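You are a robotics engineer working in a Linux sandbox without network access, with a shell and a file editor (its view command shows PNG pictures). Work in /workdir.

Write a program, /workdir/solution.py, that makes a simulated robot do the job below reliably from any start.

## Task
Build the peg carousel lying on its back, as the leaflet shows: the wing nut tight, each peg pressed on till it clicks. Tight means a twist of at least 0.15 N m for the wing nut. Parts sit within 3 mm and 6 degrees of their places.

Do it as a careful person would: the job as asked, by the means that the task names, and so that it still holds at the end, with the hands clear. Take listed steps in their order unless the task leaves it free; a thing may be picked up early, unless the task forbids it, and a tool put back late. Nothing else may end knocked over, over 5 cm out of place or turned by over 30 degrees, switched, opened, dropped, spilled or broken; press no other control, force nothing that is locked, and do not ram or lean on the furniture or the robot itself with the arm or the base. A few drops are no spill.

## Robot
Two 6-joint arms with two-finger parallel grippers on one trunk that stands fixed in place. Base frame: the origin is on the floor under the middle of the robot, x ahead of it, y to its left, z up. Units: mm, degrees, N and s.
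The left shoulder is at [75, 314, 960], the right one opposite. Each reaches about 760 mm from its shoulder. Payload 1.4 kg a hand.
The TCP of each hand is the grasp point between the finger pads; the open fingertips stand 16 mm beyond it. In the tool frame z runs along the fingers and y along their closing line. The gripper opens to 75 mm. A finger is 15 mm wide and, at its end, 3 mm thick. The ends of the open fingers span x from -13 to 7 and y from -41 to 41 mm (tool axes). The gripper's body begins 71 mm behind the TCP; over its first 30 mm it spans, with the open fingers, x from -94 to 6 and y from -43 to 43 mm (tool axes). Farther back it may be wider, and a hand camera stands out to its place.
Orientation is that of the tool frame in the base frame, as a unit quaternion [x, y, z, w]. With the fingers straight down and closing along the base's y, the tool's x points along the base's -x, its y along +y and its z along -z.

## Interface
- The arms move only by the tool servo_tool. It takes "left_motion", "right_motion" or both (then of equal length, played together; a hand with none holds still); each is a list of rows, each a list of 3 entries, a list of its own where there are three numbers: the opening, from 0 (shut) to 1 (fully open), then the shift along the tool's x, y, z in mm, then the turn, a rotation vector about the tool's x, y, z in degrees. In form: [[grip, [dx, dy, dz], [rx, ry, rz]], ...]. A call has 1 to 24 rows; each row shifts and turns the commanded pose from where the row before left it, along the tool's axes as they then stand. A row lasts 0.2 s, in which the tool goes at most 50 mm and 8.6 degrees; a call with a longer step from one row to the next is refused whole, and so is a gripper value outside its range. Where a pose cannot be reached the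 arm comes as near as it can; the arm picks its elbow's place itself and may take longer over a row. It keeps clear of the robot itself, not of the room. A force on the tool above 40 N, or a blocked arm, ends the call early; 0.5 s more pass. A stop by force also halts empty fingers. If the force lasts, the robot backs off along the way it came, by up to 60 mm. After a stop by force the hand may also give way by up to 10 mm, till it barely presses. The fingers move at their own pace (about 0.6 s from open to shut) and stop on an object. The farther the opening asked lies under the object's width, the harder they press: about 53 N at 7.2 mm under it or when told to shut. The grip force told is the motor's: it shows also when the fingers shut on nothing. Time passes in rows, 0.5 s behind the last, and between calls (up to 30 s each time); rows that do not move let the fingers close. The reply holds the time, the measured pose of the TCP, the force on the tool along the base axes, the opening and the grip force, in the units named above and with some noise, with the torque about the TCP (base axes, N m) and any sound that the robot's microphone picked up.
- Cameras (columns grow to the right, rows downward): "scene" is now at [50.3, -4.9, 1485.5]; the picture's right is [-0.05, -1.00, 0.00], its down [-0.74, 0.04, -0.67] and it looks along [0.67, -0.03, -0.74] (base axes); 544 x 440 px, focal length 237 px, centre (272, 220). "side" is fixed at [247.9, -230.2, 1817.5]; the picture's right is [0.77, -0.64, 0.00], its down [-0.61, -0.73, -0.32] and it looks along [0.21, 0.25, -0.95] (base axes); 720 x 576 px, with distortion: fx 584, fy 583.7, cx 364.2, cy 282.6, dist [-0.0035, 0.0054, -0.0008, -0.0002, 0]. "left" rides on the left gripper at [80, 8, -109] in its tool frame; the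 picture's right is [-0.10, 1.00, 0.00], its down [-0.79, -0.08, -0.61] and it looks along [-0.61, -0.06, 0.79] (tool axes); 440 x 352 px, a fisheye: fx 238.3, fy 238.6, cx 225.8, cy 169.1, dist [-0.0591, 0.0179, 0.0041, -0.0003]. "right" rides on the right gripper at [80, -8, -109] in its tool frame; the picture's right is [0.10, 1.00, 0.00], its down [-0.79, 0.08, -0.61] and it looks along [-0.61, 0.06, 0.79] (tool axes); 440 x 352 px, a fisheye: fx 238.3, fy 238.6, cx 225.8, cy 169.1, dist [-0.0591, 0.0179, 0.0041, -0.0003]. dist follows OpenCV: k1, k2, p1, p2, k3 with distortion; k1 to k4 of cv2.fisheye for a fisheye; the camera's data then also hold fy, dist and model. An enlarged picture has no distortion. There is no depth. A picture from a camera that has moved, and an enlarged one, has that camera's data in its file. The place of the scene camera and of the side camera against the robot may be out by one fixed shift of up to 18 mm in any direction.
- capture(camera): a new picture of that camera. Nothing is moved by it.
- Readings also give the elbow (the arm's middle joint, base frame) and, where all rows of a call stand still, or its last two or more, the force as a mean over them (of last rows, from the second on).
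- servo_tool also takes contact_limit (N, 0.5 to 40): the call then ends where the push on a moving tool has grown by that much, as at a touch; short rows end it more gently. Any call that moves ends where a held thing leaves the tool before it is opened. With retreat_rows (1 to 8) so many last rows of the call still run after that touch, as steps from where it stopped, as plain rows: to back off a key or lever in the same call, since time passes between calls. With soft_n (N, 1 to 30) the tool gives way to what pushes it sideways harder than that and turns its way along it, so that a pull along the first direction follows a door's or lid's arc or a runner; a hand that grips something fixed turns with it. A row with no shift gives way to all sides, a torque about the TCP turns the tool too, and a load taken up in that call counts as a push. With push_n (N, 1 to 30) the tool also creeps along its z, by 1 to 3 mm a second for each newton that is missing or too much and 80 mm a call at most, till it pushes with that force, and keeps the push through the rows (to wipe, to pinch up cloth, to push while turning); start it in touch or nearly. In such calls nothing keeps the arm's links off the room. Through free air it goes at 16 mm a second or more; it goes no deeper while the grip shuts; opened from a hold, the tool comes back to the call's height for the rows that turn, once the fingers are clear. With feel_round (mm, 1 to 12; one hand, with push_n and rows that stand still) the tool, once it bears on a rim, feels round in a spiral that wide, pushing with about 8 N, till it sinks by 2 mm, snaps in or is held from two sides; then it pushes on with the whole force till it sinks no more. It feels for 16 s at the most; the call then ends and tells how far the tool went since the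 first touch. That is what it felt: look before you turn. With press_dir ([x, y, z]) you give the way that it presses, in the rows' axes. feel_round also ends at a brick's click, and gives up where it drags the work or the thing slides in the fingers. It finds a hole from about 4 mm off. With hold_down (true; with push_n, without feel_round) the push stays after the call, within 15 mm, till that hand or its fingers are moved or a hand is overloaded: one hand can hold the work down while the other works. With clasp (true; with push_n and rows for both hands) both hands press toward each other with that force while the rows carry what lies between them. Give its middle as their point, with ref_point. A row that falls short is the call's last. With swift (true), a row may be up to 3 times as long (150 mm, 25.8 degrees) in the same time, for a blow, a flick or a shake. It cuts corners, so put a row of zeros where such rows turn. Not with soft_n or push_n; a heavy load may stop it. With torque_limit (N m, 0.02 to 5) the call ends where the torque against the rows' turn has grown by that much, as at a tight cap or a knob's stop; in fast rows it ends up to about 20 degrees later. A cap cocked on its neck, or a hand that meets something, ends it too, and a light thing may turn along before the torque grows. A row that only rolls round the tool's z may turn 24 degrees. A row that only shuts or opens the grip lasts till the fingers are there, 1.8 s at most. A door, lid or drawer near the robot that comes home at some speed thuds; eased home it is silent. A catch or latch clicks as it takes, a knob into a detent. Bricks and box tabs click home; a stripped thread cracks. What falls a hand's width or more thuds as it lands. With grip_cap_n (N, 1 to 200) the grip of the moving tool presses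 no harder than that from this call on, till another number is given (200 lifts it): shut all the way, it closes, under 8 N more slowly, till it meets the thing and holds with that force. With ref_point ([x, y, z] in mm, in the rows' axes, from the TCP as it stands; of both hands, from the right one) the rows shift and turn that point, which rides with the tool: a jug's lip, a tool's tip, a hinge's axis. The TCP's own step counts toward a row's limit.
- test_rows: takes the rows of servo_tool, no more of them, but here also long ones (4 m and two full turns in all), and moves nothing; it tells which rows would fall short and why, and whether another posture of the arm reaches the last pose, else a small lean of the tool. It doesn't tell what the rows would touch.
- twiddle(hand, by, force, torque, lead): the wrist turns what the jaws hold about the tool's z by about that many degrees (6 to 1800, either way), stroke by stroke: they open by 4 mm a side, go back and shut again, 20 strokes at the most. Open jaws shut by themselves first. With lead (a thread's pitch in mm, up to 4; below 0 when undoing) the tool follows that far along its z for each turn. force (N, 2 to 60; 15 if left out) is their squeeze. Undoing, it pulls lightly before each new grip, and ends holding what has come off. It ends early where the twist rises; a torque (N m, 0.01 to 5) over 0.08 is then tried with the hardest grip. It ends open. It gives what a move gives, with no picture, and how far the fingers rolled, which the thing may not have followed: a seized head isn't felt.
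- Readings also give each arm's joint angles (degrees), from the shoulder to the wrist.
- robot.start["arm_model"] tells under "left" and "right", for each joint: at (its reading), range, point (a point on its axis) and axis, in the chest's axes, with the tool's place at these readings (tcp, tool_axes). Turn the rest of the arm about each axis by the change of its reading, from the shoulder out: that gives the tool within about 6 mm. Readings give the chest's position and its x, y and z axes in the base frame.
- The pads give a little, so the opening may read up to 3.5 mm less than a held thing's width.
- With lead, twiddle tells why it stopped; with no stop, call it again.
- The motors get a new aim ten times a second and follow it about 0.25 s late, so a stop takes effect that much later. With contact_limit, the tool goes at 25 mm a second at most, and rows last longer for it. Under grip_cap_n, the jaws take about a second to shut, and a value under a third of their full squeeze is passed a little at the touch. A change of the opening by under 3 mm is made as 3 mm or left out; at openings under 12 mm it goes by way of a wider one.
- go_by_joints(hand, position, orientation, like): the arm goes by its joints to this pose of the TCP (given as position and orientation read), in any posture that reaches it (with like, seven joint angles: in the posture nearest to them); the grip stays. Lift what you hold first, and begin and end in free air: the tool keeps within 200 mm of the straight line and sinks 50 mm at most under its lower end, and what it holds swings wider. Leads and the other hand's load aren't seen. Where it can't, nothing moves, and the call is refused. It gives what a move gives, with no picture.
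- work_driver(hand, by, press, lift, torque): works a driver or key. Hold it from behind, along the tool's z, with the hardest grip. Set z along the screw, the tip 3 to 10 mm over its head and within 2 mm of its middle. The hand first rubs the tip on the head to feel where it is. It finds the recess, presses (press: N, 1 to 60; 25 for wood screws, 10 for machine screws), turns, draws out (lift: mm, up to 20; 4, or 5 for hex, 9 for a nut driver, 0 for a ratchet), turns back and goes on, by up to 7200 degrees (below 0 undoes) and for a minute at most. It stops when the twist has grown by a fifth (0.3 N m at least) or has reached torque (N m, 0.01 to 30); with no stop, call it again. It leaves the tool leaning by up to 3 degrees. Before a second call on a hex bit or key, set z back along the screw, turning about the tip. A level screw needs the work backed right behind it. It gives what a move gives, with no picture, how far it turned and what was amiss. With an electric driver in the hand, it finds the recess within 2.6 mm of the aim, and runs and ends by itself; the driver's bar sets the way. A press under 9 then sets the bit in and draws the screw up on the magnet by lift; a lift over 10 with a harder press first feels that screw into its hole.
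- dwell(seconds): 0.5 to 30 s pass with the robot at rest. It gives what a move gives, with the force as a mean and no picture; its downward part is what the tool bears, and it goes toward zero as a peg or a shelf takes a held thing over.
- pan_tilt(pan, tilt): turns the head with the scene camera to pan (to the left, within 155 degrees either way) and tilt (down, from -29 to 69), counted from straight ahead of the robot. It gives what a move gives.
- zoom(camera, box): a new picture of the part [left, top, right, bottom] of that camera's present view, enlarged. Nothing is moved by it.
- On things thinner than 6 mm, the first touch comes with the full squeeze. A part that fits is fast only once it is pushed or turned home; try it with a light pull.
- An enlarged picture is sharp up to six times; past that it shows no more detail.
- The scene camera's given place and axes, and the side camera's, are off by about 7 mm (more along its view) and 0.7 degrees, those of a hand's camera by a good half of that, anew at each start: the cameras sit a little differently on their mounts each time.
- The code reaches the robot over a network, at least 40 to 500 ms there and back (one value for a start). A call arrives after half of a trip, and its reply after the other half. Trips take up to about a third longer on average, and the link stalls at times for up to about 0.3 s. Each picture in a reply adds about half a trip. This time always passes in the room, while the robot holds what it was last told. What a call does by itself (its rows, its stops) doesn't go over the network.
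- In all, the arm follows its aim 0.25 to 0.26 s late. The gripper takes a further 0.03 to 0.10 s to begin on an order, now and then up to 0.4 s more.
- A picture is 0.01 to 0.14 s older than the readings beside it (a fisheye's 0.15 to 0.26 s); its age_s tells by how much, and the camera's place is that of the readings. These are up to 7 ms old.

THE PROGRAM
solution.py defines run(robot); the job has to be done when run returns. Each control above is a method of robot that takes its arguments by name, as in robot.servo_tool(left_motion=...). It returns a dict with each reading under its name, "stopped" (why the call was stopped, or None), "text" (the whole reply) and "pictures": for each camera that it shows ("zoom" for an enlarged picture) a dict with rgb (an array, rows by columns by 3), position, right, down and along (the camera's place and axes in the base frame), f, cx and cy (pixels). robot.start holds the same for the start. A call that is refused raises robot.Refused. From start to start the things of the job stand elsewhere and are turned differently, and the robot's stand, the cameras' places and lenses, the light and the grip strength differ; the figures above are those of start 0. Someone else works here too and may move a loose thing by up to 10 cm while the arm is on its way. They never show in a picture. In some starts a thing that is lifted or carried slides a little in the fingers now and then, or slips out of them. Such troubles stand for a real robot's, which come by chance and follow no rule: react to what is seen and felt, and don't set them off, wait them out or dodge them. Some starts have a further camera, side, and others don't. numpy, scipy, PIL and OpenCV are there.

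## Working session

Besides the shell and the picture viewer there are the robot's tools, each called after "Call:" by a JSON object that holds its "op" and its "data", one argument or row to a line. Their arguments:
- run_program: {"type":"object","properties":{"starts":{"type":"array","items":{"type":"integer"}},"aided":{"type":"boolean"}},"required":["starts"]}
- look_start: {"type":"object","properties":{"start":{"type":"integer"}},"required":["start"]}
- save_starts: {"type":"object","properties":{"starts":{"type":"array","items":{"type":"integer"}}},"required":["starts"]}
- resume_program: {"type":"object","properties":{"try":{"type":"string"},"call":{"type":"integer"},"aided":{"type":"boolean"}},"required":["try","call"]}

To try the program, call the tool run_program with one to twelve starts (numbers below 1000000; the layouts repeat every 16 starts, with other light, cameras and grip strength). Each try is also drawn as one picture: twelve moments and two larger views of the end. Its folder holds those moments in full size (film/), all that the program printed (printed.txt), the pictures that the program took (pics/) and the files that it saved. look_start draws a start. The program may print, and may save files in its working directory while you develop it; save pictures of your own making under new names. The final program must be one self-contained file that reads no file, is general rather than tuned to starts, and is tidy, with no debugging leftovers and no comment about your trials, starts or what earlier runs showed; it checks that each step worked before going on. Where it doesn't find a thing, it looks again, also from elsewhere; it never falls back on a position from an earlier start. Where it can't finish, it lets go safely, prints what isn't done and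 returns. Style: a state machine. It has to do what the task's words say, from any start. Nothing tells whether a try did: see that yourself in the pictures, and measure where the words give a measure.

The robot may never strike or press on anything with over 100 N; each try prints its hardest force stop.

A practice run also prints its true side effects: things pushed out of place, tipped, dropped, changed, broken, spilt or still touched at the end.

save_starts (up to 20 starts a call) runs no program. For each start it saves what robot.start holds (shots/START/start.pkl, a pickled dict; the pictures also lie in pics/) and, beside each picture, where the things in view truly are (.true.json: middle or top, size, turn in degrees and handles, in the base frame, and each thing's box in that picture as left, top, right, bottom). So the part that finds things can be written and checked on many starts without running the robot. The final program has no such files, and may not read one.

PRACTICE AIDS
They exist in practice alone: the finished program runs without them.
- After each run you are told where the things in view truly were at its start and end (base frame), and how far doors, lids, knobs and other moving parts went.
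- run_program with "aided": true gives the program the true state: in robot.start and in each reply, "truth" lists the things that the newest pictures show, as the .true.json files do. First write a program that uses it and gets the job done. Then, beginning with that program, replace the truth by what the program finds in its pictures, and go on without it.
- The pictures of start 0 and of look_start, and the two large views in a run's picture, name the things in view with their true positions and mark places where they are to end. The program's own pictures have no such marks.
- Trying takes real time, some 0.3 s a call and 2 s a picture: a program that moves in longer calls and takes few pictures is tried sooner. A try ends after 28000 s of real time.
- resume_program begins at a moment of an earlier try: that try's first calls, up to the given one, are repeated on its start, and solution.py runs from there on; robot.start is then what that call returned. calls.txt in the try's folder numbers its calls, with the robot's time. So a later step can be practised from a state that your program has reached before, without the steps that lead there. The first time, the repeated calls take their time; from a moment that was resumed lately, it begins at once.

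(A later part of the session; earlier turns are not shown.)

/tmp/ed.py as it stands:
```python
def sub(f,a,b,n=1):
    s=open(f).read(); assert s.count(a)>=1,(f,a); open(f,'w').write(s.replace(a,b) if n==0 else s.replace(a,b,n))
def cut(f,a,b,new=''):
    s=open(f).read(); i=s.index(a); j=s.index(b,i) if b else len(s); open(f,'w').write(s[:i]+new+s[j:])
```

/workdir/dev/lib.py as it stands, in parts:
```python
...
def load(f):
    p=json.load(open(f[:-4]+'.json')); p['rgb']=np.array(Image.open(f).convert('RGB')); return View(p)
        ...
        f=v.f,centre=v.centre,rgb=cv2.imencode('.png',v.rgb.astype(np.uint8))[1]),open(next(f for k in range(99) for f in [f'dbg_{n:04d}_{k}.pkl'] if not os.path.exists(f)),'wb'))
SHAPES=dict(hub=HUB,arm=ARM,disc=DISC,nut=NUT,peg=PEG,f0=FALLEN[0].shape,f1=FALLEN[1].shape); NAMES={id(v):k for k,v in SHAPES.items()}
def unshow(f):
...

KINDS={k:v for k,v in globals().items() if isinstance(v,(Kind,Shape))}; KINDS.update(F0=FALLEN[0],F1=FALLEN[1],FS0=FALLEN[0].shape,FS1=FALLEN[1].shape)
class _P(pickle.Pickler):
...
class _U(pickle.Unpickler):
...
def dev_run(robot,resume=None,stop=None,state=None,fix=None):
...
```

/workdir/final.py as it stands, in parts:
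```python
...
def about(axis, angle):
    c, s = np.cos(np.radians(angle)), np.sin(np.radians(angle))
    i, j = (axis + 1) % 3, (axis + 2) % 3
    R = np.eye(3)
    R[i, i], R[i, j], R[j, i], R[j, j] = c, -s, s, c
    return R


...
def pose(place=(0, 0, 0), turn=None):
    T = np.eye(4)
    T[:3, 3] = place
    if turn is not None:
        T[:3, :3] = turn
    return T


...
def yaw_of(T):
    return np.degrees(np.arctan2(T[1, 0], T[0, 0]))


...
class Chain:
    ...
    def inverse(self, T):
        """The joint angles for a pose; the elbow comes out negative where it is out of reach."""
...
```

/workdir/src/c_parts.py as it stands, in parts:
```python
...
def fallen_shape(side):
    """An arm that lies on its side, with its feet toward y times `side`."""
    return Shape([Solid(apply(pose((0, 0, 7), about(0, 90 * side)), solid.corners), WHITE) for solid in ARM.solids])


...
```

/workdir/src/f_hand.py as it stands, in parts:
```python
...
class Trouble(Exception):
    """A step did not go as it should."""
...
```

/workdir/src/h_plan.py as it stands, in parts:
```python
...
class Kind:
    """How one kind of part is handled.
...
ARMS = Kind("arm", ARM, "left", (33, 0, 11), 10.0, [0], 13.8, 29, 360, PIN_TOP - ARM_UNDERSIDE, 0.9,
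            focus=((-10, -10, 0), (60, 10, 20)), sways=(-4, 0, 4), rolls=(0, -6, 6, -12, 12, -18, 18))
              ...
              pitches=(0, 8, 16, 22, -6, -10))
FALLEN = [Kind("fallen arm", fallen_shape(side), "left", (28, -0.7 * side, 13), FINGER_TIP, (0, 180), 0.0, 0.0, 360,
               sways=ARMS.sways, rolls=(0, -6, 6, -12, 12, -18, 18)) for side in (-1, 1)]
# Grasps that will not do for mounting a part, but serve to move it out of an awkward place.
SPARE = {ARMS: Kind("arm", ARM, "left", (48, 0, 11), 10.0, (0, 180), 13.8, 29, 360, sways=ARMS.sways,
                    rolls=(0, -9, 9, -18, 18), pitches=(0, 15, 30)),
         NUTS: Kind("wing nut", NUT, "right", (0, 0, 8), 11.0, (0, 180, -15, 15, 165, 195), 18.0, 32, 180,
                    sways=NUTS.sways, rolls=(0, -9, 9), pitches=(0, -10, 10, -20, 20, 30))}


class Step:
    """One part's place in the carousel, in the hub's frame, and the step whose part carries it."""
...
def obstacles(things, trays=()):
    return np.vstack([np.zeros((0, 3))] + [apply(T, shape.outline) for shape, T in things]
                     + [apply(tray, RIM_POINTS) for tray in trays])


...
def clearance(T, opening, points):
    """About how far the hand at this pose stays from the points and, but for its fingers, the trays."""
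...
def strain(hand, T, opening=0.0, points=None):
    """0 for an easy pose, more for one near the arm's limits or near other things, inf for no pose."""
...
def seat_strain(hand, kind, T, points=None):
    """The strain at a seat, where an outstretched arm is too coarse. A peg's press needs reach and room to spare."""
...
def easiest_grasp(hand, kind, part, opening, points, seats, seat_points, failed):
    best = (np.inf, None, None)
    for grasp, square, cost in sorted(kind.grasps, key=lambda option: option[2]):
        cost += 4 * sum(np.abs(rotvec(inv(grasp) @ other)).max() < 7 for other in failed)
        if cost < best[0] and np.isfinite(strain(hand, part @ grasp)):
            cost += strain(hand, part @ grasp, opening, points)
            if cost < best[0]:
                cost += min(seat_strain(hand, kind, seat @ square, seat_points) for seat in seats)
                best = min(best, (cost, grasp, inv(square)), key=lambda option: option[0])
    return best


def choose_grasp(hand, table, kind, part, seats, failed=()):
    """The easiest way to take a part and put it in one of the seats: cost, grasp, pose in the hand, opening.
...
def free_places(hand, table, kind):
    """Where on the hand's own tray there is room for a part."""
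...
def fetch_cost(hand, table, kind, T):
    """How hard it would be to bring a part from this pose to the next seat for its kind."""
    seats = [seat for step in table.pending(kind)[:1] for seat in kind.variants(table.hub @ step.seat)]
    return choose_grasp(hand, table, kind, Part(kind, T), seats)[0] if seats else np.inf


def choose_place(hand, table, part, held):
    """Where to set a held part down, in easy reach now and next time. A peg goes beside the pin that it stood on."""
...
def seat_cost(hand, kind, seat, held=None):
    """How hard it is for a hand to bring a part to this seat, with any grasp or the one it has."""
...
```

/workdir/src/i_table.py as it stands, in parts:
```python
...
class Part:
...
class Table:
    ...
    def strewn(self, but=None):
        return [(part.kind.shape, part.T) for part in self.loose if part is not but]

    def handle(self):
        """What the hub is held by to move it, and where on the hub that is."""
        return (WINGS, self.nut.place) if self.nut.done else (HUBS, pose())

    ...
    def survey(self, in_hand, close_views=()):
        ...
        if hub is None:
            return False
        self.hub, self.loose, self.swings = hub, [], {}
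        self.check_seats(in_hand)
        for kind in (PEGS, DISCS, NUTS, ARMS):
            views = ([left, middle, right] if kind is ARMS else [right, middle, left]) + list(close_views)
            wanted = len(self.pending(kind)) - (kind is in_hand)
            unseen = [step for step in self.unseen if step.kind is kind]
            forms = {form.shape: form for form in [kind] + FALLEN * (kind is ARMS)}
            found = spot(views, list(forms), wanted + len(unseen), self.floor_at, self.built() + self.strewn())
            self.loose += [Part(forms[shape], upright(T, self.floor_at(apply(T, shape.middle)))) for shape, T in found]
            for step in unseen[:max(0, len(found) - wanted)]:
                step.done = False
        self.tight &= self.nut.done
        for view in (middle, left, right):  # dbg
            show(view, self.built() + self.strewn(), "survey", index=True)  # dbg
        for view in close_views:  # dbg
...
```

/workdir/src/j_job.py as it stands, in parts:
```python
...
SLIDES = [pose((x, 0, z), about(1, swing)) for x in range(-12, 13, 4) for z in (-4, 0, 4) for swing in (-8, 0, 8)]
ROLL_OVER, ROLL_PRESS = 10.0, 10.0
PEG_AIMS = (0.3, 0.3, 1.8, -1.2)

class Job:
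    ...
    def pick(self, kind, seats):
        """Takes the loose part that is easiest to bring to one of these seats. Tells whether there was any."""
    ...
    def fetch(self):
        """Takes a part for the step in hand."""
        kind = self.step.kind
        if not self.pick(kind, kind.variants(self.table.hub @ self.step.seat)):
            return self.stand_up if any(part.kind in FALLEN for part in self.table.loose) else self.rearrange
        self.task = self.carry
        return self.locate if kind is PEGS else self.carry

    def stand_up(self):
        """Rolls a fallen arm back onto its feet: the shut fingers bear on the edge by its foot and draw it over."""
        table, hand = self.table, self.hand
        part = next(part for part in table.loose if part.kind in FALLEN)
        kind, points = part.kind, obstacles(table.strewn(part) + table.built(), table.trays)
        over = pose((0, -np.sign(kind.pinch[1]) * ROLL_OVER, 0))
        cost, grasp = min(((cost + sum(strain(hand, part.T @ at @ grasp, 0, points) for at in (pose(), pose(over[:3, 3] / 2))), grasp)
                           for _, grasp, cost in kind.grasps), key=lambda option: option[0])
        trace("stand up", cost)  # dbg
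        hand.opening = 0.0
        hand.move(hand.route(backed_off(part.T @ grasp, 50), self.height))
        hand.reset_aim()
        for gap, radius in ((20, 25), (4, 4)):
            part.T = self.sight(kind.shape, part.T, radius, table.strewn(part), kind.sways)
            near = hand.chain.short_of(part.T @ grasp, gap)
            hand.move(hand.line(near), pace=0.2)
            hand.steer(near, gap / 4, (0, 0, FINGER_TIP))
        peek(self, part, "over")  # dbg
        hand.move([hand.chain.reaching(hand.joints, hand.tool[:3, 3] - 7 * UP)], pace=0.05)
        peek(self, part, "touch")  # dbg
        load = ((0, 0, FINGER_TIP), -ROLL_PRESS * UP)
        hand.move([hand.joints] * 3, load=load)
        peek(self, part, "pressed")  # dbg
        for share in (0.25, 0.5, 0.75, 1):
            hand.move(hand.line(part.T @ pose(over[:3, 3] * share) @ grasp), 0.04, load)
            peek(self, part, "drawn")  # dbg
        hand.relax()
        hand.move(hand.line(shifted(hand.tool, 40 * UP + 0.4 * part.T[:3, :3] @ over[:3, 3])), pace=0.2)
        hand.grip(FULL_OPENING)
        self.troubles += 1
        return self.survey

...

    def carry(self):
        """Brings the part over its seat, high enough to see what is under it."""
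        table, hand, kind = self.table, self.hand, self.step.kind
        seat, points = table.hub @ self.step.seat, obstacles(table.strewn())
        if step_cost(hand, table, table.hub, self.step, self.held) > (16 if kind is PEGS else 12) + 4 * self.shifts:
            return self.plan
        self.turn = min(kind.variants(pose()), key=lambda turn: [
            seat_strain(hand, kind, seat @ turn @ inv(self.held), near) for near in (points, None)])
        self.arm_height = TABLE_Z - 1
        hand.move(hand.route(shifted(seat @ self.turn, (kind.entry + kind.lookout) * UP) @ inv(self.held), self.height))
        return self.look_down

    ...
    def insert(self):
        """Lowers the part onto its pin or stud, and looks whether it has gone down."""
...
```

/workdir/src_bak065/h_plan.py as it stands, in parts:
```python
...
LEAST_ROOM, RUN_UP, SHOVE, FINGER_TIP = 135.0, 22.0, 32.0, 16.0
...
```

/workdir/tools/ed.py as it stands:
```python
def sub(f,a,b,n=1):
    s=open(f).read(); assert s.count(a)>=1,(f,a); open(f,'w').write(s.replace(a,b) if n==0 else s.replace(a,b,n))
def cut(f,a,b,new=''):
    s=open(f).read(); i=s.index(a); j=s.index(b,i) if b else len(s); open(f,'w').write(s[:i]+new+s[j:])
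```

```bash
cd /workdir && python - <<'E'
import sys; sys.path.insert(0,'tools')
from ed import *
cut('src/j_job.py','    def stand_up(self):','    def carry(self):','''    def stand_up(self):
        """Takes a fallen arm by its stud, to set it on its feet. One that lies ill for that is first turned round."""
        table, part = self.table, self.table.fallen()[0]
        if choose_grasp(self.hand, table, part.kind, part, [])[0] > 15 or not self.pick(part.kind, []):
            return self.rearrange
        self.part.kind, self.held = ARMS, self.held @ inv(FALLEN[part.kind])
        self.troubles += 1
        self.task = self.put_back
        return self.put_back

    def rearrange(self):
        """Takes a part that lies too awkwardly to be mounted from there, to lay it down in a better place."""
        table, hand, kind = self.table, self.hand, self.step.kind
        most = 9 + seat_cost(hand, kind, table.hub @ self.step.seat)
        kind = next((part.kind for part in table.fallen()), kind)
        places = free_places(hand, table, kind) if kind in SPARE else []
        places = [T for T in places if fetch_cost(hand, table, kind, T) < most]
        if not (places and self.pick(SPARE[kind], places)):
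            raise Trouble(f"no {kind.name} is to be had")
        self.troubles += 1
        self.task = self.put_back
        return self.put_back

''')
sub('src/j_job.py','ROLL_OVER, ROLL_PRESS = 10.0, 10.0\n','')
sub('src/j_job.py','self.stand_up if any(part.kind in FALLEN for part in self.table.loose) else','self.stand_up if self.table.fallen() else')
sub('src/i_table.py','''    def handle(self):''','''    def fallen(self):
        return [part for part in self.loose if part.kind in FALLEN]

    def handle(self):''')
sub('src/i_table.py','[kind] + FALLEN * (kind is ARMS)','[kind] + list(FALLEN) * (kind is ARMS)')
cut('src/h_plan.py','FALLEN = [Kind','# Grasps that will not do','''# An arm on either side is taken by its stud. Set down at this pose from a standing one, it drops onto its feet.
FALLEN = {Kind("fallen arm", fallen_shape(side), "left", (ARM_STUD, -22.6 * side, 5), FINGER_TIP, [90 * side], 7.0, 20,
               360, sways=ARMS.sways, pitches=[40]): pose(1.3 * UP, about(0, -78 * side)) @ pose(-7 * UP)
          for side in (-1, 1)}
''')
sub('src/h_plan.py','''rolls=(0, -9, 9), pitches=(0, -10, 10, -20, 20, 30))}
''','''rolls=(0, -9, 9), pitches=(0, -10, 10, -20, 20, 30))}
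SPARE.update({kind: Kind(kind.name, kind.shape, "left", (60, 10.7 * np.sign(kind.pinch[1]), 9), 10.0, (0, 180), 13.3,
                         29, 360, sways=ARMS.sways, rolls=(0, -9, 9, -18, 18), pitches=(0, 15, 30)) for kind in FALLEN})
''')
sub('src/h_plan.py','cost += min(seat_strain(hand, kind, seat @ square, seat_points) for seat in seats)','cost += min((seat_strain(hand, kind, seat @ square, seat_points) for seat in seats), default=0)')
sub('src/h_plan.py','Part(kind, T), seats)[0] if seats else np.inf','Part(kind, T), seats)[0]')
sub('dev/lib.py',"f0=FALLEN[0].shape,f1=FALLEN[1].shape","f0=list(FALLEN)[0].shape,f1=list(FALLEN)[1].shape")
sub('dev/lib.py',"KINDS.update(F0=FALLEN[0],F1=FALLEN[1],FS0=FALLEN[0].shape,FS1=FALLEN[1].shape)","KINDS.update({f'F{i}':k for i,k in enumerate(FALLEN)}); KINDS.update({f'FS{i}':k.shape for i,k in enumerate(FALLEN)})")
E
cat > solution.py <<'E'
import sys; sys.path.insert(0,'/workdir/dev')
from lib import *
def fix(job):
    for s in job.table.steps[:5]: s.done=True
def run(robot):
    dev_run(robot, fix=fix, stop=lambda job,name: name=='plan' and job.table.steps[5].done)
E
cat > /tmp/t_f2.py <<'E'
import sys; sys.path.insert(0,'/workdir/dev')
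from lib import *
import lib
job,name=lib._U(open('/workdir/runs/071_start205/ck_0052.pkl','rb')).load()
table,hand=job.table,job.hands['left']; part=table.fallen()[0]; table.loose=[p for p in table.loose if p.kind is not ARMS]
kind=part.kind; print(kind.pinch,part.T[:3,3],yaw_of(part.T))
t=time.time(); print(choose_grasp(hand,table,kind,part,[])[0])
pl=free_places(hand,table,kind); c=np.array([fetch_cost(hand,table,kind,T) for T in pl]); print(len(pl),(c<9).sum(),time.time()-t)
good=[T for T,x in zip(pl,c) if x<9]
cost,grasp,held,op=choose_grasp(hand,table,SPARE[kind],part,good); print(cost,op,time.time()-t)
table.loose.remove(part); P=choose_place(hand,table,part,held); print(P[:3,3],yaw_of(P),time.time()-t)
part.T=P; cost,grasp,held,op=choose_grasp(hand,table,kind,part,[]); print(cost,op,hand.chain.inverse(P@grasp))
part.kind=ARMS; held=held@inv(FALLEN[kind]); P=choose_place(hand,table,part,held); T=P@inv(held); print(P[:3,3],yaw_of(P),hand.chain.inverse(T),strain(hand,T,23,obstacles(table.strewn())),clearance(T,23,obstacles([],table.trays)),T[:3,2],time.time()-t)
E
python /tmp/t_f2.py
```

```text
(96.0, 22.6, 5) [441.9 387.1 744. ] -93.51516159311268
inf
39 16 0.0542144775390625
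0.0 35.3 0.06267571449279785
[347.1 262.4 744. ] 26.99999999999997 0.1333603858947754
4.0 29.0 [ 18.1  32.5 107.5  30.4  40.5  78.7]
[335.5 299.6 744. ] -3.0000000000000187 [-21.9  49.6  84.4  57.9 -34.6  66.8] 0.0 15.21894023484083 [ 0.   0.6 -0.8] 0.32976555824279785
```

```bash
cd /workdir && ls && cat solution.py && cat /tmp/plain.py && wc -l src/*.py && ls runs | tail -12
```

```text
__pycache__
dev
final.py
final_046.py
final_052.py
final_053.py
final_061.py
final_065.py
pics
runs
shots
solution.py
src
src_bak032
src_bak033
src_bak034
src_bak037
src_bak039
src_bak040
src_bak044
src_bak046
src_bak052
src_bak053
src_bak061
src_bak065
start0
tools
v
import sys; sys.path.insert(0,'/workdir/dev')
from lib import *
def fix(job):
    for s in job.table.steps[:5]: s.done=True
def run(robot):
    dev_run(robot, fix=fix, stop=lambda job,name: name=='plan' and job.table.steps[5].done)
import sys; sys.path.insert(0,'/workdir/dev')
from lib import *
def run(robot):
    dev_run(robot)
   102 src/a_head.py
   123 src/b_shapes.py
    81 src/c_parts.py
   230 src/d_view.py
    76 src/e_kin.py
   223 src/f_hand.py
   157 src/g_find.py
   330 src/h_plan.py
   122 src/i_table.py
   667 src/j_job.py
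  2111 total
065_start206
065_start207
065_start208
065_start212
065_start214
066_start205
067_start205
068_start205
069_start205
070_start205
071_start205
072_start205
```

```bash
cd /workdir && cat src/j_job.py
```

```text
# ---------------------------------------------------------------------------------------------
# The state machine: each state is a method that returns the next one
# ---------------------------------------------------------------------------------------------
MOST_TROUBLES, MOST_SHIFTS, MOST_STROKES, MOST_PLANS = 6, 6, 36, 120
HOVER, FLEX = 4.5, 0.7
PEG_PRESSES, MOST_LEAD = (8, 13, 17, 20, 23, 26, 29, 32), 140.0
SEARCH_PLACES = np.array([(370, 330), (540, 330), (540, 110), (370, 110)])
TIGHT_TWIST, OVER_WINGS, MOST_CREEP = 0.23, 22.0, 15.0
MOST_SWING, LEAST_SWING, DRAG_SWING = 1.05, 0.65, 0.35
MOST_ROUNDS, SLACK, OVERRUN = 5, 70.0, 1.0
SLIDES = [pose((x, 0, z), about(1, swing)) for x in range(-12, 13, 4) for z in (-4, 0, 4) for swing in (-8, 0, 8)]
PEG_AIMS = (0.3, 0.3, 1.8, -1.2)


class Job:
    def __init__(self, robot):
        self.robot, self.table = robot, Table(robot)
        self.hands = {side: Hand(robot, side) for side in ("left", "right")}
        self.hand = self.hands["left"]
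        self.task = self.step = self.part = self.held = self.base = self.turn = None
        self.stroke = self.home = self.located = None
        self.arm_height, self.touch, self.gripped = TABLE_Z, 0.0, 0.0
        self.troubles = self.shifts = self.strokes = self.plans = self.rounds = 0
        self.twists, self.failed, self.shoved = [0.1], [], False
        self.slack, self.crooked, self.remaining = 0.0, [], len(self.table.steps)

    def run(self):
        state = self.survey
        state = DBG.get("state") or state  # dbg
        while state is not None:
            trace("STATE", state.__name__)  # dbg
            checkpoint(self, state)  # dbg
            try:
                state = state()
            except (Trouble, self.robot.Refused) as trouble:
                print(f"{state.__name__}: {trouble}")
                trace("TROUBLE", trouble)  # dbg
                self.troubles += 1
                state = self.recover if self.troubles < MOST_TROUBLES + 3 else None
        undone = [step.kind.name for step in self.table.steps if not step.done or step in self.table.unseen]
        undone += ["tightening the wing nut"] * (not self.table.tight)
        print("Not done: " + ", ".join(undone) if undone else "The carousel is built.")

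    # ----- helpers ---------------------------------------------------------------------------
    @property
    def height(self):
        """A height at which the hand in use, and what it holds, passes over everything."""
        return 850.0 if self.hand.side == "left" and self.table.pending(ARMS) else 905.0

    def site(self):
        return choose_site(self.hands.values() if not self.table.tight else [self.hands[PEGS.side]], self.table)

    def in_hand(self):
        return [(self.step.kind.shape, self.hand.tool @ self.held)] if self.part else []

    def sight(self, shape, guess, radius, others=(), turns=(0,), level=True):
        """Finds an upright thing with the camera of the hand in use."""
        others, fit = list(others) + self.in_hand(), Fit(guess)
        for radius in (radius, radius + 18):
            if not fit.good(0.5):
                view = self.hand.look(shape.around(guess, radius + 8))
                found = find_shape(view, shape, guess, radius, others, turns)
                if radius > 25 and found.good(0.4):
                    view = self.hand.look(shape.around(found.T, 8))
                    found = find_shape(view, shape, found.T, 4, others)
                fit = max(found, fit, key=Fit.merit)
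        show(view, [(shape, fit.T)], f"sight {fit.share:.2f}", others)  # dbg
        if not (fit.good(0.5) or fit.good(0.4, 300)):
            raise Trouble("a part is not where it was seen before")
        T = upright(self.hand.level_by(fit, guess[2, 3]), guess[2, 3]) if level else upright(fit.T, fit.T[2, 3])
        trace("sight", fit.share, fit.count, "raw", (fit.T - guess)[:3, 3], "now", (T - guess)[:2, 3], wrap(yaw_of(T) - yaw_of(guess)), "zero", self.hand.chain.zero)  # dbg
        return T

    def sight_hub(self, radius, turns=(-6, 0, 6)):
        table = self.table
        table.hub = self.sight(table.carousel(), table.hub, radius, turns=turns)

    def sight_nut(self, turns):
        table = self.table
        nut = self.sight(NUT, table.hub @ table.nut.place, 9, turns=turns, level=False)
        table.hub = flat(*nut[:2, 3], TABLE_Z, yaw_of(table.hub))
        table.nut.place = inv(table.hub) @ nut
        return nut

    def close_in(self, kind, grasp):
        """From just short of a grasp, goes in and grips."""
        hand = self.hand
        hand.move(hand.line(hand.chain.short_of(grasp, 17)), pace=0.2)
        hand.steer(hand.chain.short_of(grasp, 17), 2.0)
        joints = hand.chain.reaching(hand.joints, grasp[:3, 3])
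        hand.move([joints], pace=0.12)
        trace("descent", kind.name, hand.joints[2], (inv(grasp) @ hand.tool)[:3, 3], rotvec(inv(grasp) @ hand.tool), hand.joints - joints)  # dbg
        self.take(kind, hand.chain.forward(joints))

    def take(self, kind, grasp):
        hand = self.hand
        hand.steer(grasp, 1.2)
        trace("grasp error", (inv(grasp) @ hand.tool)[:3, 3], rotvec(inv(grasp) @ hand.tool))  # dbg
        hand.grip(0)
        self.gripped = hand.width
        trace("width", hand.width)  # dbg
        if not -4.5 < hand.width - kind.width < 2.5:
            raise Trouble(f"the fingers have missed the {kind.name}")

    def pick(self, kind, seats):
        """Takes the loose part that is easiest to bring to one of these seats. Tells whether there was any."""
        table, hand = self.table, self.hand
        parts, grasp = [part for part in table.loose if part.kind.shape is kind.shape], None
        while grasp is None:
            options = [(part, *choose_grasp(hand, table, kind, part, seats, self.failed)) for part in parts]
            if not any(np.isfinite(option[1]) for option in options):
                return False
            part, _, grasp, _, hand.opening = min(options, key=lambda o: o[1] + apart(o[0].T, table.hub) / 200)
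            parts.remove(part)
            hand.move(hand.route(backed_off(part.T @ grasp, 60), self.height))
            hand.reset_aim()
            seen = self.sight(kind.shape, part.T, 25, turns=kind.sways)
            if any(apart(seen, T) < apart(seen, part.T) for shape, T in table.strewn(part) if shape is kind.shape):
                raise Trouble(f"the {kind.name} has been moved")
            table.correct((seen - part.T)[:3, 3])
            part.T = seen
            _, grasp, held, hand.opening = choose_grasp(hand, table, kind, part, seats, self.failed)
            trace("grasp", kind.name, part.T[:2, 3], _, hand.opening, grasp is not None and rotvec(grasp @ pose(turn=tool_turn(0).T)))  # dbg
        self.failed.append(grasp)
        if row_share(hand.tool, backed_off(part.T @ grasp, 50)) > 2.5:
            hand.move(hand.route(backed_off(part.T @ grasp, 50), self.height))
        near = hand.chain.short_of(part.T @ grasp, 28)
        hand.move(hand.line(backed_off(part.T @ grasp, 50), near), pace=0.5)
        hand.steer(near, 5.0)
        part.T = self.sight(kind.shape, part.T, 4, table.strewn(part))
        if apart(part.T, seen) > 12:
            raise Trouble(f"the {kind.name} has moved")
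        self.close_in(kind, part.T @ grasp)
        table.loose.remove(part)
        self.part, self.held = part, held @ pose(((inv(hand.tool @ held) @ part.T)[:3, 3] * (1, 0, 1)))
        return True

    def let_go(self, opening, back=30.0):
        hand = self.hand
        hand.relax()
        hand.grip(opening)
        self.held = self.part = None
        hand.clicked = False
        if back:
            hand.move(hand.line(shifted(hand.tool, back * UP)), pace=0.2)

    def grip_nut(self, least):
        """Takes the nut by its wings, at the first yaw from `least` on that fits them, and tells that yaw."""
        table, hand, (grasp, end) = self.table, self.hand, self.stroke
        nut = table.hub @ table.nut.place
        start = least + (yaw_of(nut) - least) % 180
        now = end + 90 + wrap(yaw_of(hand.tool @ inv(grasp)) - end - 90)
        over = nut[:3, 3] + OVER_WINGS * UP
        hand.move(hand.line(*(flat(*over, yaw) @ grasp for yaw in np.linspace(now, start, 12))), pace=0.85)
        hand.reset_aim()
        nut = self.sight_nut((-8, 0, 8))
        start += wrap(yaw_of(nut) - start, 180)
        hand.move(hand.line(*(flat(*nut[:3, 3] + z * UP, start) @ grasp for z in (OVER_WINGS - 4, 1))), pace=0.15)
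        self.take(WINGS, flat(*nut[:3, 3], start) @ grasp)
        return start

    def turn_nut(self, start, goal):
        """Turns the nut, and yields the angle of each piece of the way.

        The hand presses down, so that the table holds the carousel against the twist. The carousel
        creeps meanwhile, so the hand also leans toward where it stood at first."""
        hand, grasp = self.hand, self.stroke[0]
        axis = (hand.tool @ inv(grasp))[:3, 3]
        homeward = np.clip(self.home - axis, -8, 8) * (1, 1, 0) / 180
        trace("homeward", homeward * 180)  # dbg
        load = (inv(grasp)[:3, 3], -SCREW_PRESS * UP)
        hand.move([hand.joints] * 3, load=load)
        yaws = np.linspace(start, goal, int(abs(start - goal) / 36) + 2)
        for first, last in zip(yaws, yaws[1:]):
            way = [flat(*axis + abs(start - yaw) * homeward, yaw) @ grasp for yaw in np.linspace(first, last, 6)[1:]]
            hand.move([hand.chain.inverse(T) for T in way], 0.85, load)
            yield last - first

    def leave_nut(self):
        table, nut = self.table, self.hand.tool @ inv(self.stroke[0])
        table.nut.place = flat(*table.nut.place[:3, 3], yaw_of(inv(table.hub) @ nut))
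        self.let_go(FULL_OPENING, OVER_WINGS + 3)

    def crooked_arms(self, least):
        """The arms that are swung aside by more than this angle, each with a hand that can get at it."""
        hands = sorted(self.hands.values(), key=lambda hand: hand is not self.hand)
        pairs = [(choose_nudge(hands, self.table, arm)[0], arm)
                 for arm, swing in self.table.swings.items() if abs(swing) > least]
        return [(hand, arm) for first in hands for hand, arm in pairs if hand is first]

    @property
    def seat(self):
        carrier = self.step.carrier
        return self.base @ (inv(carrier.seat) if carrier else pose()) @ self.step.seat @ self.turn

    def measure_held(self, slack):
        """Finds the held part in a close picture, also where it has slid or swung between the pads."""
        hand, kind = self.hand, self.step.kind
        part, others = hand.tool @ self.held, self.table.built()
        view = hand.look(apply(part, kind.focus))
        fit = fit_shape(view, kind.shape, part, slack, others, (20, 12, 8, 5, 3, 2.5))
        if not fit.good(0.7):
            fit = max([fit] + [fit_shape(view, kind.shape, hand.tool @ slide @ self.held, kind.play, others,
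                                         (12, 8, 5, 3, 2.5)) for slide in SLIDES], key=Fit.merit)
        show(view, [(kind.shape, fit.T)], f"held {fit.share:.2f}", others)  # dbg
        if not fit.good(0.46, 25):
            raise Trouble(f"the {kind.name} is not to be seen in the fingers")
        trace("held", fit.share, fit.count, (inv(part) @ fit.T)[:3, 3], rotvec(inv(part) @ fit.T))  # dbg
        self.held = inv(hand.tool) @ fit.T

    def measure_hub(self, first):
        table, hand, others = self.table, self.hand, self.in_hand()
        if first:
            view = hand.look(HUB.around(table.hub, 24))
            fit = find_shape(view, table.carousel(), table.hub, 22, others, (-4, 0, 4), (10, 10, 3, 1, 1, 6))
            show(view, [(table.carousel(), fit.T)], f"first {fit.share:.2f}", others)  # dbg
            table.hub = fit.T
        view = hand.look(HUB.around(table.hub, 6))
        slack = (8, 8, 8, 3, 3, 6) if first else (6, 6, 3, 1, 1, 4)
        fit = find_shape(view, table.carousel(), table.hub, 4, others, (-4, 0, 4), slack)
        show(view, [(table.carousel(), fit.T)], f"hub {fit.share:.2f}", others)  # dbg
        trace("hub fit", fit.share, fit.count)  # dbg
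        if not fit.good(0.38):
            raise Trouble("the hub is not where it was seen before")
        self.base = table.hub = hand.level_by(fit, TABLE_Z) if first else fit.T

    def find_arm(self, arm, guess, first):
        """Finds a mounted arm. Its height is not taken from the picture, and its lengthwise place
        only where its end shows, which a peg close over it may hide."""
        others = self.in_hand() + self.table.built(arm)
        view = self.hand.look(apply(guess, ring(40 if first else 36, ARM_TOP, (ARM_STUD - 16, 0))))

        def best_fit(alongs, asides, slack):
            starts = [guess @ flat(along, aside / 2, 0, 0.3 * aside) for along in alongs for aside in asides]
            return max((fit_shape(view, ARM, T, (slack, 2, 0.1, 0.1, 0.1, 2), others, (12, 8, 5, 3, 2.5))
                        for T in starts), key=Fit.surplus)

        if first:
            fit = best_fit((0, -4, 4, -8, 8), range(-24, 25, 4), 2.0)
        else:
            fit, free = best_fit([0], (0, -3, 3), 0.2), best_fit((0, -2.5, 2.5), (0, -3, 3), 1.5)
            fit = free if free.surplus() > fit.surplus() + 6 else fit
        show(view, [(ARM, fit.T)], f"arm {fit.share:.2f}", others)  # dbg
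        trace("arm fit", fit.share, fit.count, (inv(guess @ pose((96, 0, 17))) @ fit.T @ pose((96, 0, 17)))[:2, 3], yaw_of(inv(guess) @ fit.T))  # dbg
        if not fit.good(0.5, 30):
            raise Trouble("an arm is not where it was seen before")
        return fit.T

    def measure_arm(self, first):
        """Finds the arm that is to carry the peg, which has some play in its slot."""
        table, arm = self.table, self.step.carrier
        T = self.find_arm(arm, upright(table.hub @ arm.place, self.arm_height), first)
        self.base = upright(T, self.arm_height)
        arm.place = arm.seat @ flat(0, 0, 0, np.clip(yaw_of(inv(table.hub @ arm.seat) @ T), -5, 5))
        self.step.place = arm.place @ inv(arm.seat) @ self.step.seat
        table.hub = upright(T @ inv(arm.place), TABLE_Z)

    def feel_arm(self, rise):
        """Takes in that touch has found the arm this much higher than it was thought."""
        self.arm_height = np.clip(self.arm_height + np.clip(rise, -3.5, 3.5), TABLE_Z - 5, TABLE_Z + 4)
        trace("feel", rise, "arm height", self.arm_height)  # dbg

    @property
    def offset(self):
        """The held part's pose from its seat."""
        return inv(self.seat) @ self.hand.tool @ self.held

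    def measure(self, first=False, down=False):
        """Finds the held part and what it goes onto, unless it is down on an arm, which it then hides."""
        kind = self.step.kind
        self.measure_held(kind.play if first else np.minimum(kind.play, 1.0))
        if not self.step.carrier:
            self.measure_hub(first)
        elif not down:
            self.measure_arm(first)
        trace("measure off", self.offset[:3, 3], rotvec(self.offset), "base", self.base[2, 3], np.degrees(self.base[:2, 2]), true_offset(self), "zero", self.hand.chain.zero)  # dbg
< truncated lines 277-382 >
...], hand.force)  # dbg
        hand.move(hand.line(shifted(hand.tool, 40 * UP - 0.15 * way)), pace=0.3)
        hand.grip(FULL_OPENING)
        return self.survey

    def shift_hub(self):
        """Puts the hub where there is room, turned so that the next seats can be reached."""
        table, hand = self.table, self.hand
        self.shifts += 1
        if self.shifts > MOST_SHIFTS:
            raise Trouble("the hub will not stay within reach")
        kind, site = table.handle()[0], self.site()[0]
        grasp, turn = choose_shift(self.hands[self.step.kind.side], [hand], table, site)[1:]
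        target = flat(*site, yaw_of(table.hub) + turn)
        trace("shift", hand.side, table.hub[:2, 3], yaw_of(table.hub), "to", target[:2, 3], yaw_of(target), "grasp", rotvec(grasp @ pose(turn=tool_turn(0).T)))  # dbg
        hand.opening = kind.opening
        hand.move(hand.route(backed_off(table.hub @ table.handle()[1] @ grasp, 32), self.height))
        hand.reset_aim()
        self.sight_hub(18)
        if kind is WINGS:
            self.sight_nut((-8, 0, 8))
        self.close_in(kind, table.hub @ table.handle()[1] @ grasp)
        grasp = inv(table.hub) @ hand.tool
        if table.riders():
            way = hub_way(table.hub, site, turn + 3.0 * np.sign(turn) * (kind is HUBS), 20) + [target]
            hand.move(hand.line(*(shifted(hub, -1.0 * UP) @ grasp for hub in way)), pace=0.45)
        else:
            hand.move(hand.route(shifted(target, 12 * UP) @ grasp, hand.tool[2, 3] + 45), pace=0.5)
            hand.move(hand.line(shifted(target, -5 * UP) @ grasp), pace=0.08)
        table.hub = upright(hand.tool @ inv(grasp), TABLE_Z)
        self.let_go(kind.opening, 45)
        self.sight_hub(16, (-12, -6, 0, 6, 12))
        trace("hub off target", (inv(target) @ table.hub)[:2, 3], yaw_of(inv(target) @ table.hub))  # dbg
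        return self.plan

    def fetch(self):
        """Takes a part for the step in hand."""
        kind = self.step.kind
        if not self.pick(kind, kind.variants(self.table.hub @ self.step.seat)):
            return self.stand_up if self.table.fallen() else self.rearrange
        self.task = self.carry
        return self.locate if kind is PEGS else self.carry

    def stand_up(self):
        """Takes a fallen arm by its stud, to set it on its feet. One that lies ill for that is first turned round."""
        table, part = self.table, self.table.fallen()[0]
        if choose_grasp(self.hand, table, part.kind, part, [])[0] > 15 or not self.pick(part.kind, []):
            return self.rearrange
        self.part.kind, self.held = ARMS, self.held @ inv(FALLEN[part.kind])
        self.troubles += 1
        self.task = self.put_back
        return self.put_back

    def rearrange(self):
        """Takes a part that lies too awkwardly to be mounted from there, to lay it down in a better place."""
        table, hand, kind = self.table, self.hand, self.step.kind
        most = 9 + seat_cost(hand, kind, table.hub @ self.step.seat)
        kind = next((part.kind for part in table.fallen()), kind)
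        places = free_places(hand, table, kind) if kind in SPARE else []
        places = [T for T in places if fetch_cost(hand, table, kind, T) < most]
        if not (places and self.pick(SPARE[kind], places)):
            raise Trouble(f"no {kind.name} is to be had")
        self.troubles += 1
        self.task = self.put_back
        return self.put_back

    def carry(self):
        """Brings the part over its seat, high enough to see what is under it."""
        table, hand, kind = self.table, self.hand, self.step.kind
        seat, points = table.hub @ self.step.seat, obstacles(table.strewn())
        if step_cost(hand, table, table.hub, self.step, self.held) > (16 if kind is PEGS else 12) + 4 * self.shifts:
            return self.plan
        self.turn = min(kind.variants(pose()), key=lambda turn: [
            seat_strain(hand, kind, seat @ turn @ inv(self.held), near) for near in (points, None)])
        self.arm_height = TABLE_Z - 1
        hand.move(hand.route(shifted(seat @ self.turn, (kind.entry + kind.lookout) * UP) @ inv(self.held), self.height))
        return self.look_down

    def look_down(self):
        """From well above the seat, finds how the part lies in the fingers and where it has to go."""
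        self.hand.reset_aim()
        self.measure(first=True)
        return self.align

    def align(self):
        """Hovers so that lowering the shoulder alone will put the part on its pin or stud."""
        hand, kind = self.hand, self.step.kind
        meet = kind.entry + (PEG_AIMS[self.step.tries % len(PEG_AIMS)] if kind is PEGS else -1.0)
        for attempt in range(6):
            entry = self.seat @ pose((0, 0, meet))
            joints = hand.chain.inverse(entry @ inv(self.held))
            lever = np.linalg.norm((entry[:3, 3] - hand.chain.base)[:2]) - SHOULDER_OUT
            hover = hand.chain.forward(joints - SHOULDER * np.degrees((kind.entry + HOVER - meet) / lever))
            if row_share(hand.tool, hover) > 0.2:
                hand.move(hand.line(shifted(hover, 3 * UP)), pace=0.15)
            hand.steer(hover, 0.6 * kind.tolerance, apply(self.held, (0, 0, 0)))
            self.measure()
            off = self.landing(meet)[1]
            trace("landing", off[:2, 3], rotvec(off))  # dbg
            lined_up = np.linalg.norm(off[:2, 3]) < kind.tolerance * (1 + 0.15 * attempt)
            if lined_up and np.abs(rotvec(off)).max() < 2.5 and self.offset[2, 3] > kind.entry + 1.5:
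                return self.insert
        raise Trouble(f"the {kind.name} will not line up")

    def insert(self):
        """Lowers the part onto its pin or stud, and looks whether it has gone down."""
        hand, kind = self.hand, self.step.kind
        hand.clicked = False
        aim = hand.joints
        for turn in (self.landing(kind.entry - 4)[0] + FRICTION_BAND[1] + 0.3, 0.7, 0.7):
            if self.offset[2, 3] > kind.entry - 2:
                hand.send([aim + SHOULDER * turn * share for share in (1 / 3, 2 / 3, 1, 1, 1)])
                aim = aim + SHOULDER * turn
                trace("entered", self.offset[:3, 3], hand.force)  # dbg
        for push in (2, 6):
            if self.offset[2, 3] < kind.entry - 2 or kind is PEGS:
                hand.move(hand.line(shifted(hand.tool, (kind.rest - push - self.offset[2, 3]) * UP)), pace=0.05)
            self.measure(down=True)
            self.touch = self.offset[2, 3]
            if kind is PEGS or not kind.rest + 3.5 < self.touch < kind.entry - 3:
                break
        trace("force", hand.force)  # dbg
        if kind is PEGS:
            return self.press if self.touch < kind.entry + 1 else self.lift_off
        return self.release if self.touch < kind.rest + 3.5 else self.lift_off

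    def lift_off(self):
        """Lifts a part that has not gone home, to line it up again."""
        hand, kind = self.hand, self.step.kind
        if kind is PEGS:
            self.feel_arm(self.touch + FLEX - kind.entry)
        hand.move(hand.line(shifted(hand.tool, (kind.entry + kind.lookout - self.offset[2, 3]) * UP)), 0.15)
        self.step.tries += 1
        if self.step.tries % len(PEG_AIMS) == 0:
            self.table.awkward += [outer_end(self.table.hub, self.step)] * 2
            raise Trouble(f"the {kind.name} will not go down")
        return self.look_down

    def press(self):
        """Presses the peg harder and harder till it clicks."""
        hand = self.hand
        joints = hand.joints
        for force in PEG_PRESSES:
            aim = joints + hand.give(joints, self.held[:3, 3], -force * UP)
            if np.linalg.norm((hand.nominal.forward(aim) - hand.read)[:3, 3]) > MOST_LEAD:
                break
            hand.send([aim] * 3)
            trace("press", force, hand.force, self.offset[:3, 3])  # dbg
            if hand.clicked:
                return self.release
        hand.send([joints] * 3)
        self.measure(down=True)
        home = self.offset[2, 3] < self.touch - 6 and np.linalg.norm(self.offset[:2, 3]) < 3
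        return self.release if home else self.lift_off

    def release(self):
        """Lets go, and checks that the part has stayed on its seat."""
        table, hand, step = self.table, self.hand, self.step
        place = self.seat if step.carrier else hand.tool @ self.held
        self.let_go(step.kind.width + 16, 22)
        table.hub = upright(table.hub, TABLE_Z)
        if step is table.nut:
            step.place = inv(table.hub) @ upright(place, place[2, 3])
        view = hand.look(step.kind.shape.around(place, 8))
        fit = find_shape(view, step.kind.shape, place, 8, table.built(), slack=(4, 4, 4, 3, 3, 6))
        show(view, [(step.kind.shape, fit.T)], f"released {fit.share:.2f}", table.built())  # dbg
        trace("released", fit.share, fit.count, (inv(place) @ fit.T)[:3, 3], rotvec(inv(place) @ fit.T))  # dbg
        step.done = fit.good(0.5, 25) or step.kind is PEGS
        if not fit.good(0.5, 25):
            raise Trouble(f"the {step.kind.name} is not to be seen on its seat")
        return self.plan

    def reach_nut(self):
        """Brings the open fingers over the nut."""
        table, hand = self.table, self.hand
        nut = table.hub @ table.nut.place
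        grasp, end = self.stroke = choose_stroke([hand], nut[:3, 3])[1:]
        if grasp is None:
            return self.plan
        trace("stroke", hand.side, rotvec(grasp @ pose(turn=tool_turn(90).T)), end)  # dbg
        hand.opening = FULL_OPENING
        hand.move(hand.route(flat(*nut[:3, 3] + 30 * UP, end + 90) @ grasp, nut[2, 3] + 70))
        self.sight_hub(16)
        self.home = self.sight_nut(range(-90, 90, 10))[:3, 3]
        return self.slacken if self.slack else self.screw

    def screw(self):
        """One stroke that tightens the wing nut."""
        table, hand, end = self.table, self.hand, self.stroke[1]
        self.strokes += 1
        if self.strokes > MOST_STROKES:
            raise Trouble("the wing nut does not get tight")
        for _ in self.turn_nut(self.grip_nut(end + 10), end):
            self.twists.append(hand.twist)
            table.tight = hand.twist - np.median(self.twists) > TIGHT_TWIST
            if table.tight:
                break
        trace("twists", np.array(self.twists[-6:]) * 100, "force", hand.force)  # dbg
        self.leave_nut()
        if table.tight:
            return self.check_arms
        return self.screw if apart(table.hub, pose(self.home)) < MOST_CREEP else self.plan

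    def check_arms(self):
        """Looks whether the tight nut has clamped an arm askew. The nut is then to be undone a little or,
        if no hand can get at that arm, given another stroke, which turns the whole carousel."""
        following, self.troubles = self.survey(), 0
        if self.rounds < MOST_ROUNDS and any(abs(swing) > MOST_SWING for swing in self.table.swings.values()):
            self.table.tight, self.rounds = False, self.rounds + 1
            self.slack = SLACK * bool(self.crooked_arms(MOST_SWING))
        return following

    def slacken(self):
        """One stroke that undoes the nut, till the arms are free to be straightened.

        Tightening will drag the hub round a little under them, which is added to their swings."""
        table, end = self.table, self.stroke[1]
        start = self.grip_nut(end)
        goal = min(start + self.slack + 25, end + 190)
        self.slack = max(0.0, self.slack - sum(self.turn_nut(start, goal)))
        trace("undo", goal - start, self.hand.twist)  # dbg
        self.leave_nut()
        if self.slack:
            return self.slacken
        following = self.survey()
        table.swings = {arm: swing + DRAG_SWING for arm, swing in table.swings.items()}
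        self.crooked = self.crooked_arms(LEAST_SWING)
        return following

    def straighten(self):
        """Pushes the end of a crooked arm to the middle of its play, with one of the closing fingers."""
        table, (hand, arm) = self.table, self.crooked.pop(0)
        grasp = choose_nudge([hand], table, arm)[1]
        if grasp is None:
            return self.plan
        swing, side = flat(0, 0, 0, table.swings[arm]), np.sign(table.swings[arm])
        seat, grasp, hand.opening = table.hub @ arm.seat, shifted(grasp, (0, -3.5 * side, 0)), NUDGES.opening
        hand.move(hand.route(backed_off(seat @ grasp, 35), 830.0))
        hand.reset_aim()
        seat = self.find_arm(arm, seat @ swing, True) @ inv(swing)
        hand.move(hand.line(backed_off(seat @ grasp, 15)), pace=0.3)
        hand.steer(backed_off(seat @ grasp, 15), 2.0)
        hand.move(hand.line(seat @ grasp), pace=0.15)
        hand.steer(seat @ grasp, 1.5)
        seat = self.find_arm(arm, seat @ swing, True) @ inv(swing)
        aside = side * np.sign(grasp[1, 1]) * apply(inv(hand.tool) @ seat, NUDGES.pinch)[1]
        hand.grip(NUDGES.width + 2 * max(aside + OVERRUN, 1.0))
        trace("nudge", table.swings[arm], aside, hand.opening, hand.width)  # dbg
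        self.let_go(NUDGES.opening)
        return self.plan

    def put_back(self):
        """Sets the held part down on its tray."""
        hand, place = self.hand, choose_place(self.hand, self.table, self.part, self.held)
        trace("put back", self.part.T[:2, 3], yaw_of(self.part.T), "at", place[:2, 3], yaw_of(place), hand.chain.inverse(place @ inv(self.held)))  # dbg
        hand.move(hand.route(shifted(place, 12 * UP) @ inv(self.held), self.height))
        hand.steer(shifted(place, 12 * UP) @ inv(self.held), 1.0, self.held[:3, 3])
        hand.move(hand.line(shifted(place, -3 * UP) @ inv(self.held)), pace=0.05)
        self.let_go(hand.width + 16)
        return self.survey if self.troubles < MOST_TROUBLES else self.leave

    def recover(self):
        """After a trouble: keeps a part that is still held for one more look round, else frees the hand."""
        hand, self.slack, self.crooked = self.hand, 0.0, []
        hand.relax()
        if self.part and hand.width > self.gripped - 4:
            if self.part.kind is PEGS and hand.clicked:
                return self.release
            return self.survey if self.troubles == 1 and self.task != self.put_back else self.put_back
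        trace("TRUTH", [(t["name"], t["centre"], t["yaw"], t["tilt"]) for _, _, t in true_poses()])  # dbg
        if not hand.opening:
            self.let_go(hand.width + 16)
        return self.survey if self.troubles < MOST_TROUBLES else self.leave

    def inspect(self):
        """With the hands clear, looks whether every part is in its place."""
        following = self.survey()
        return following if self.table.pending() else None

    def leave(self):
        for hand in self.hands.values():
            hand.park(905.0)


def run(robot):
    Job(robot).run()
```

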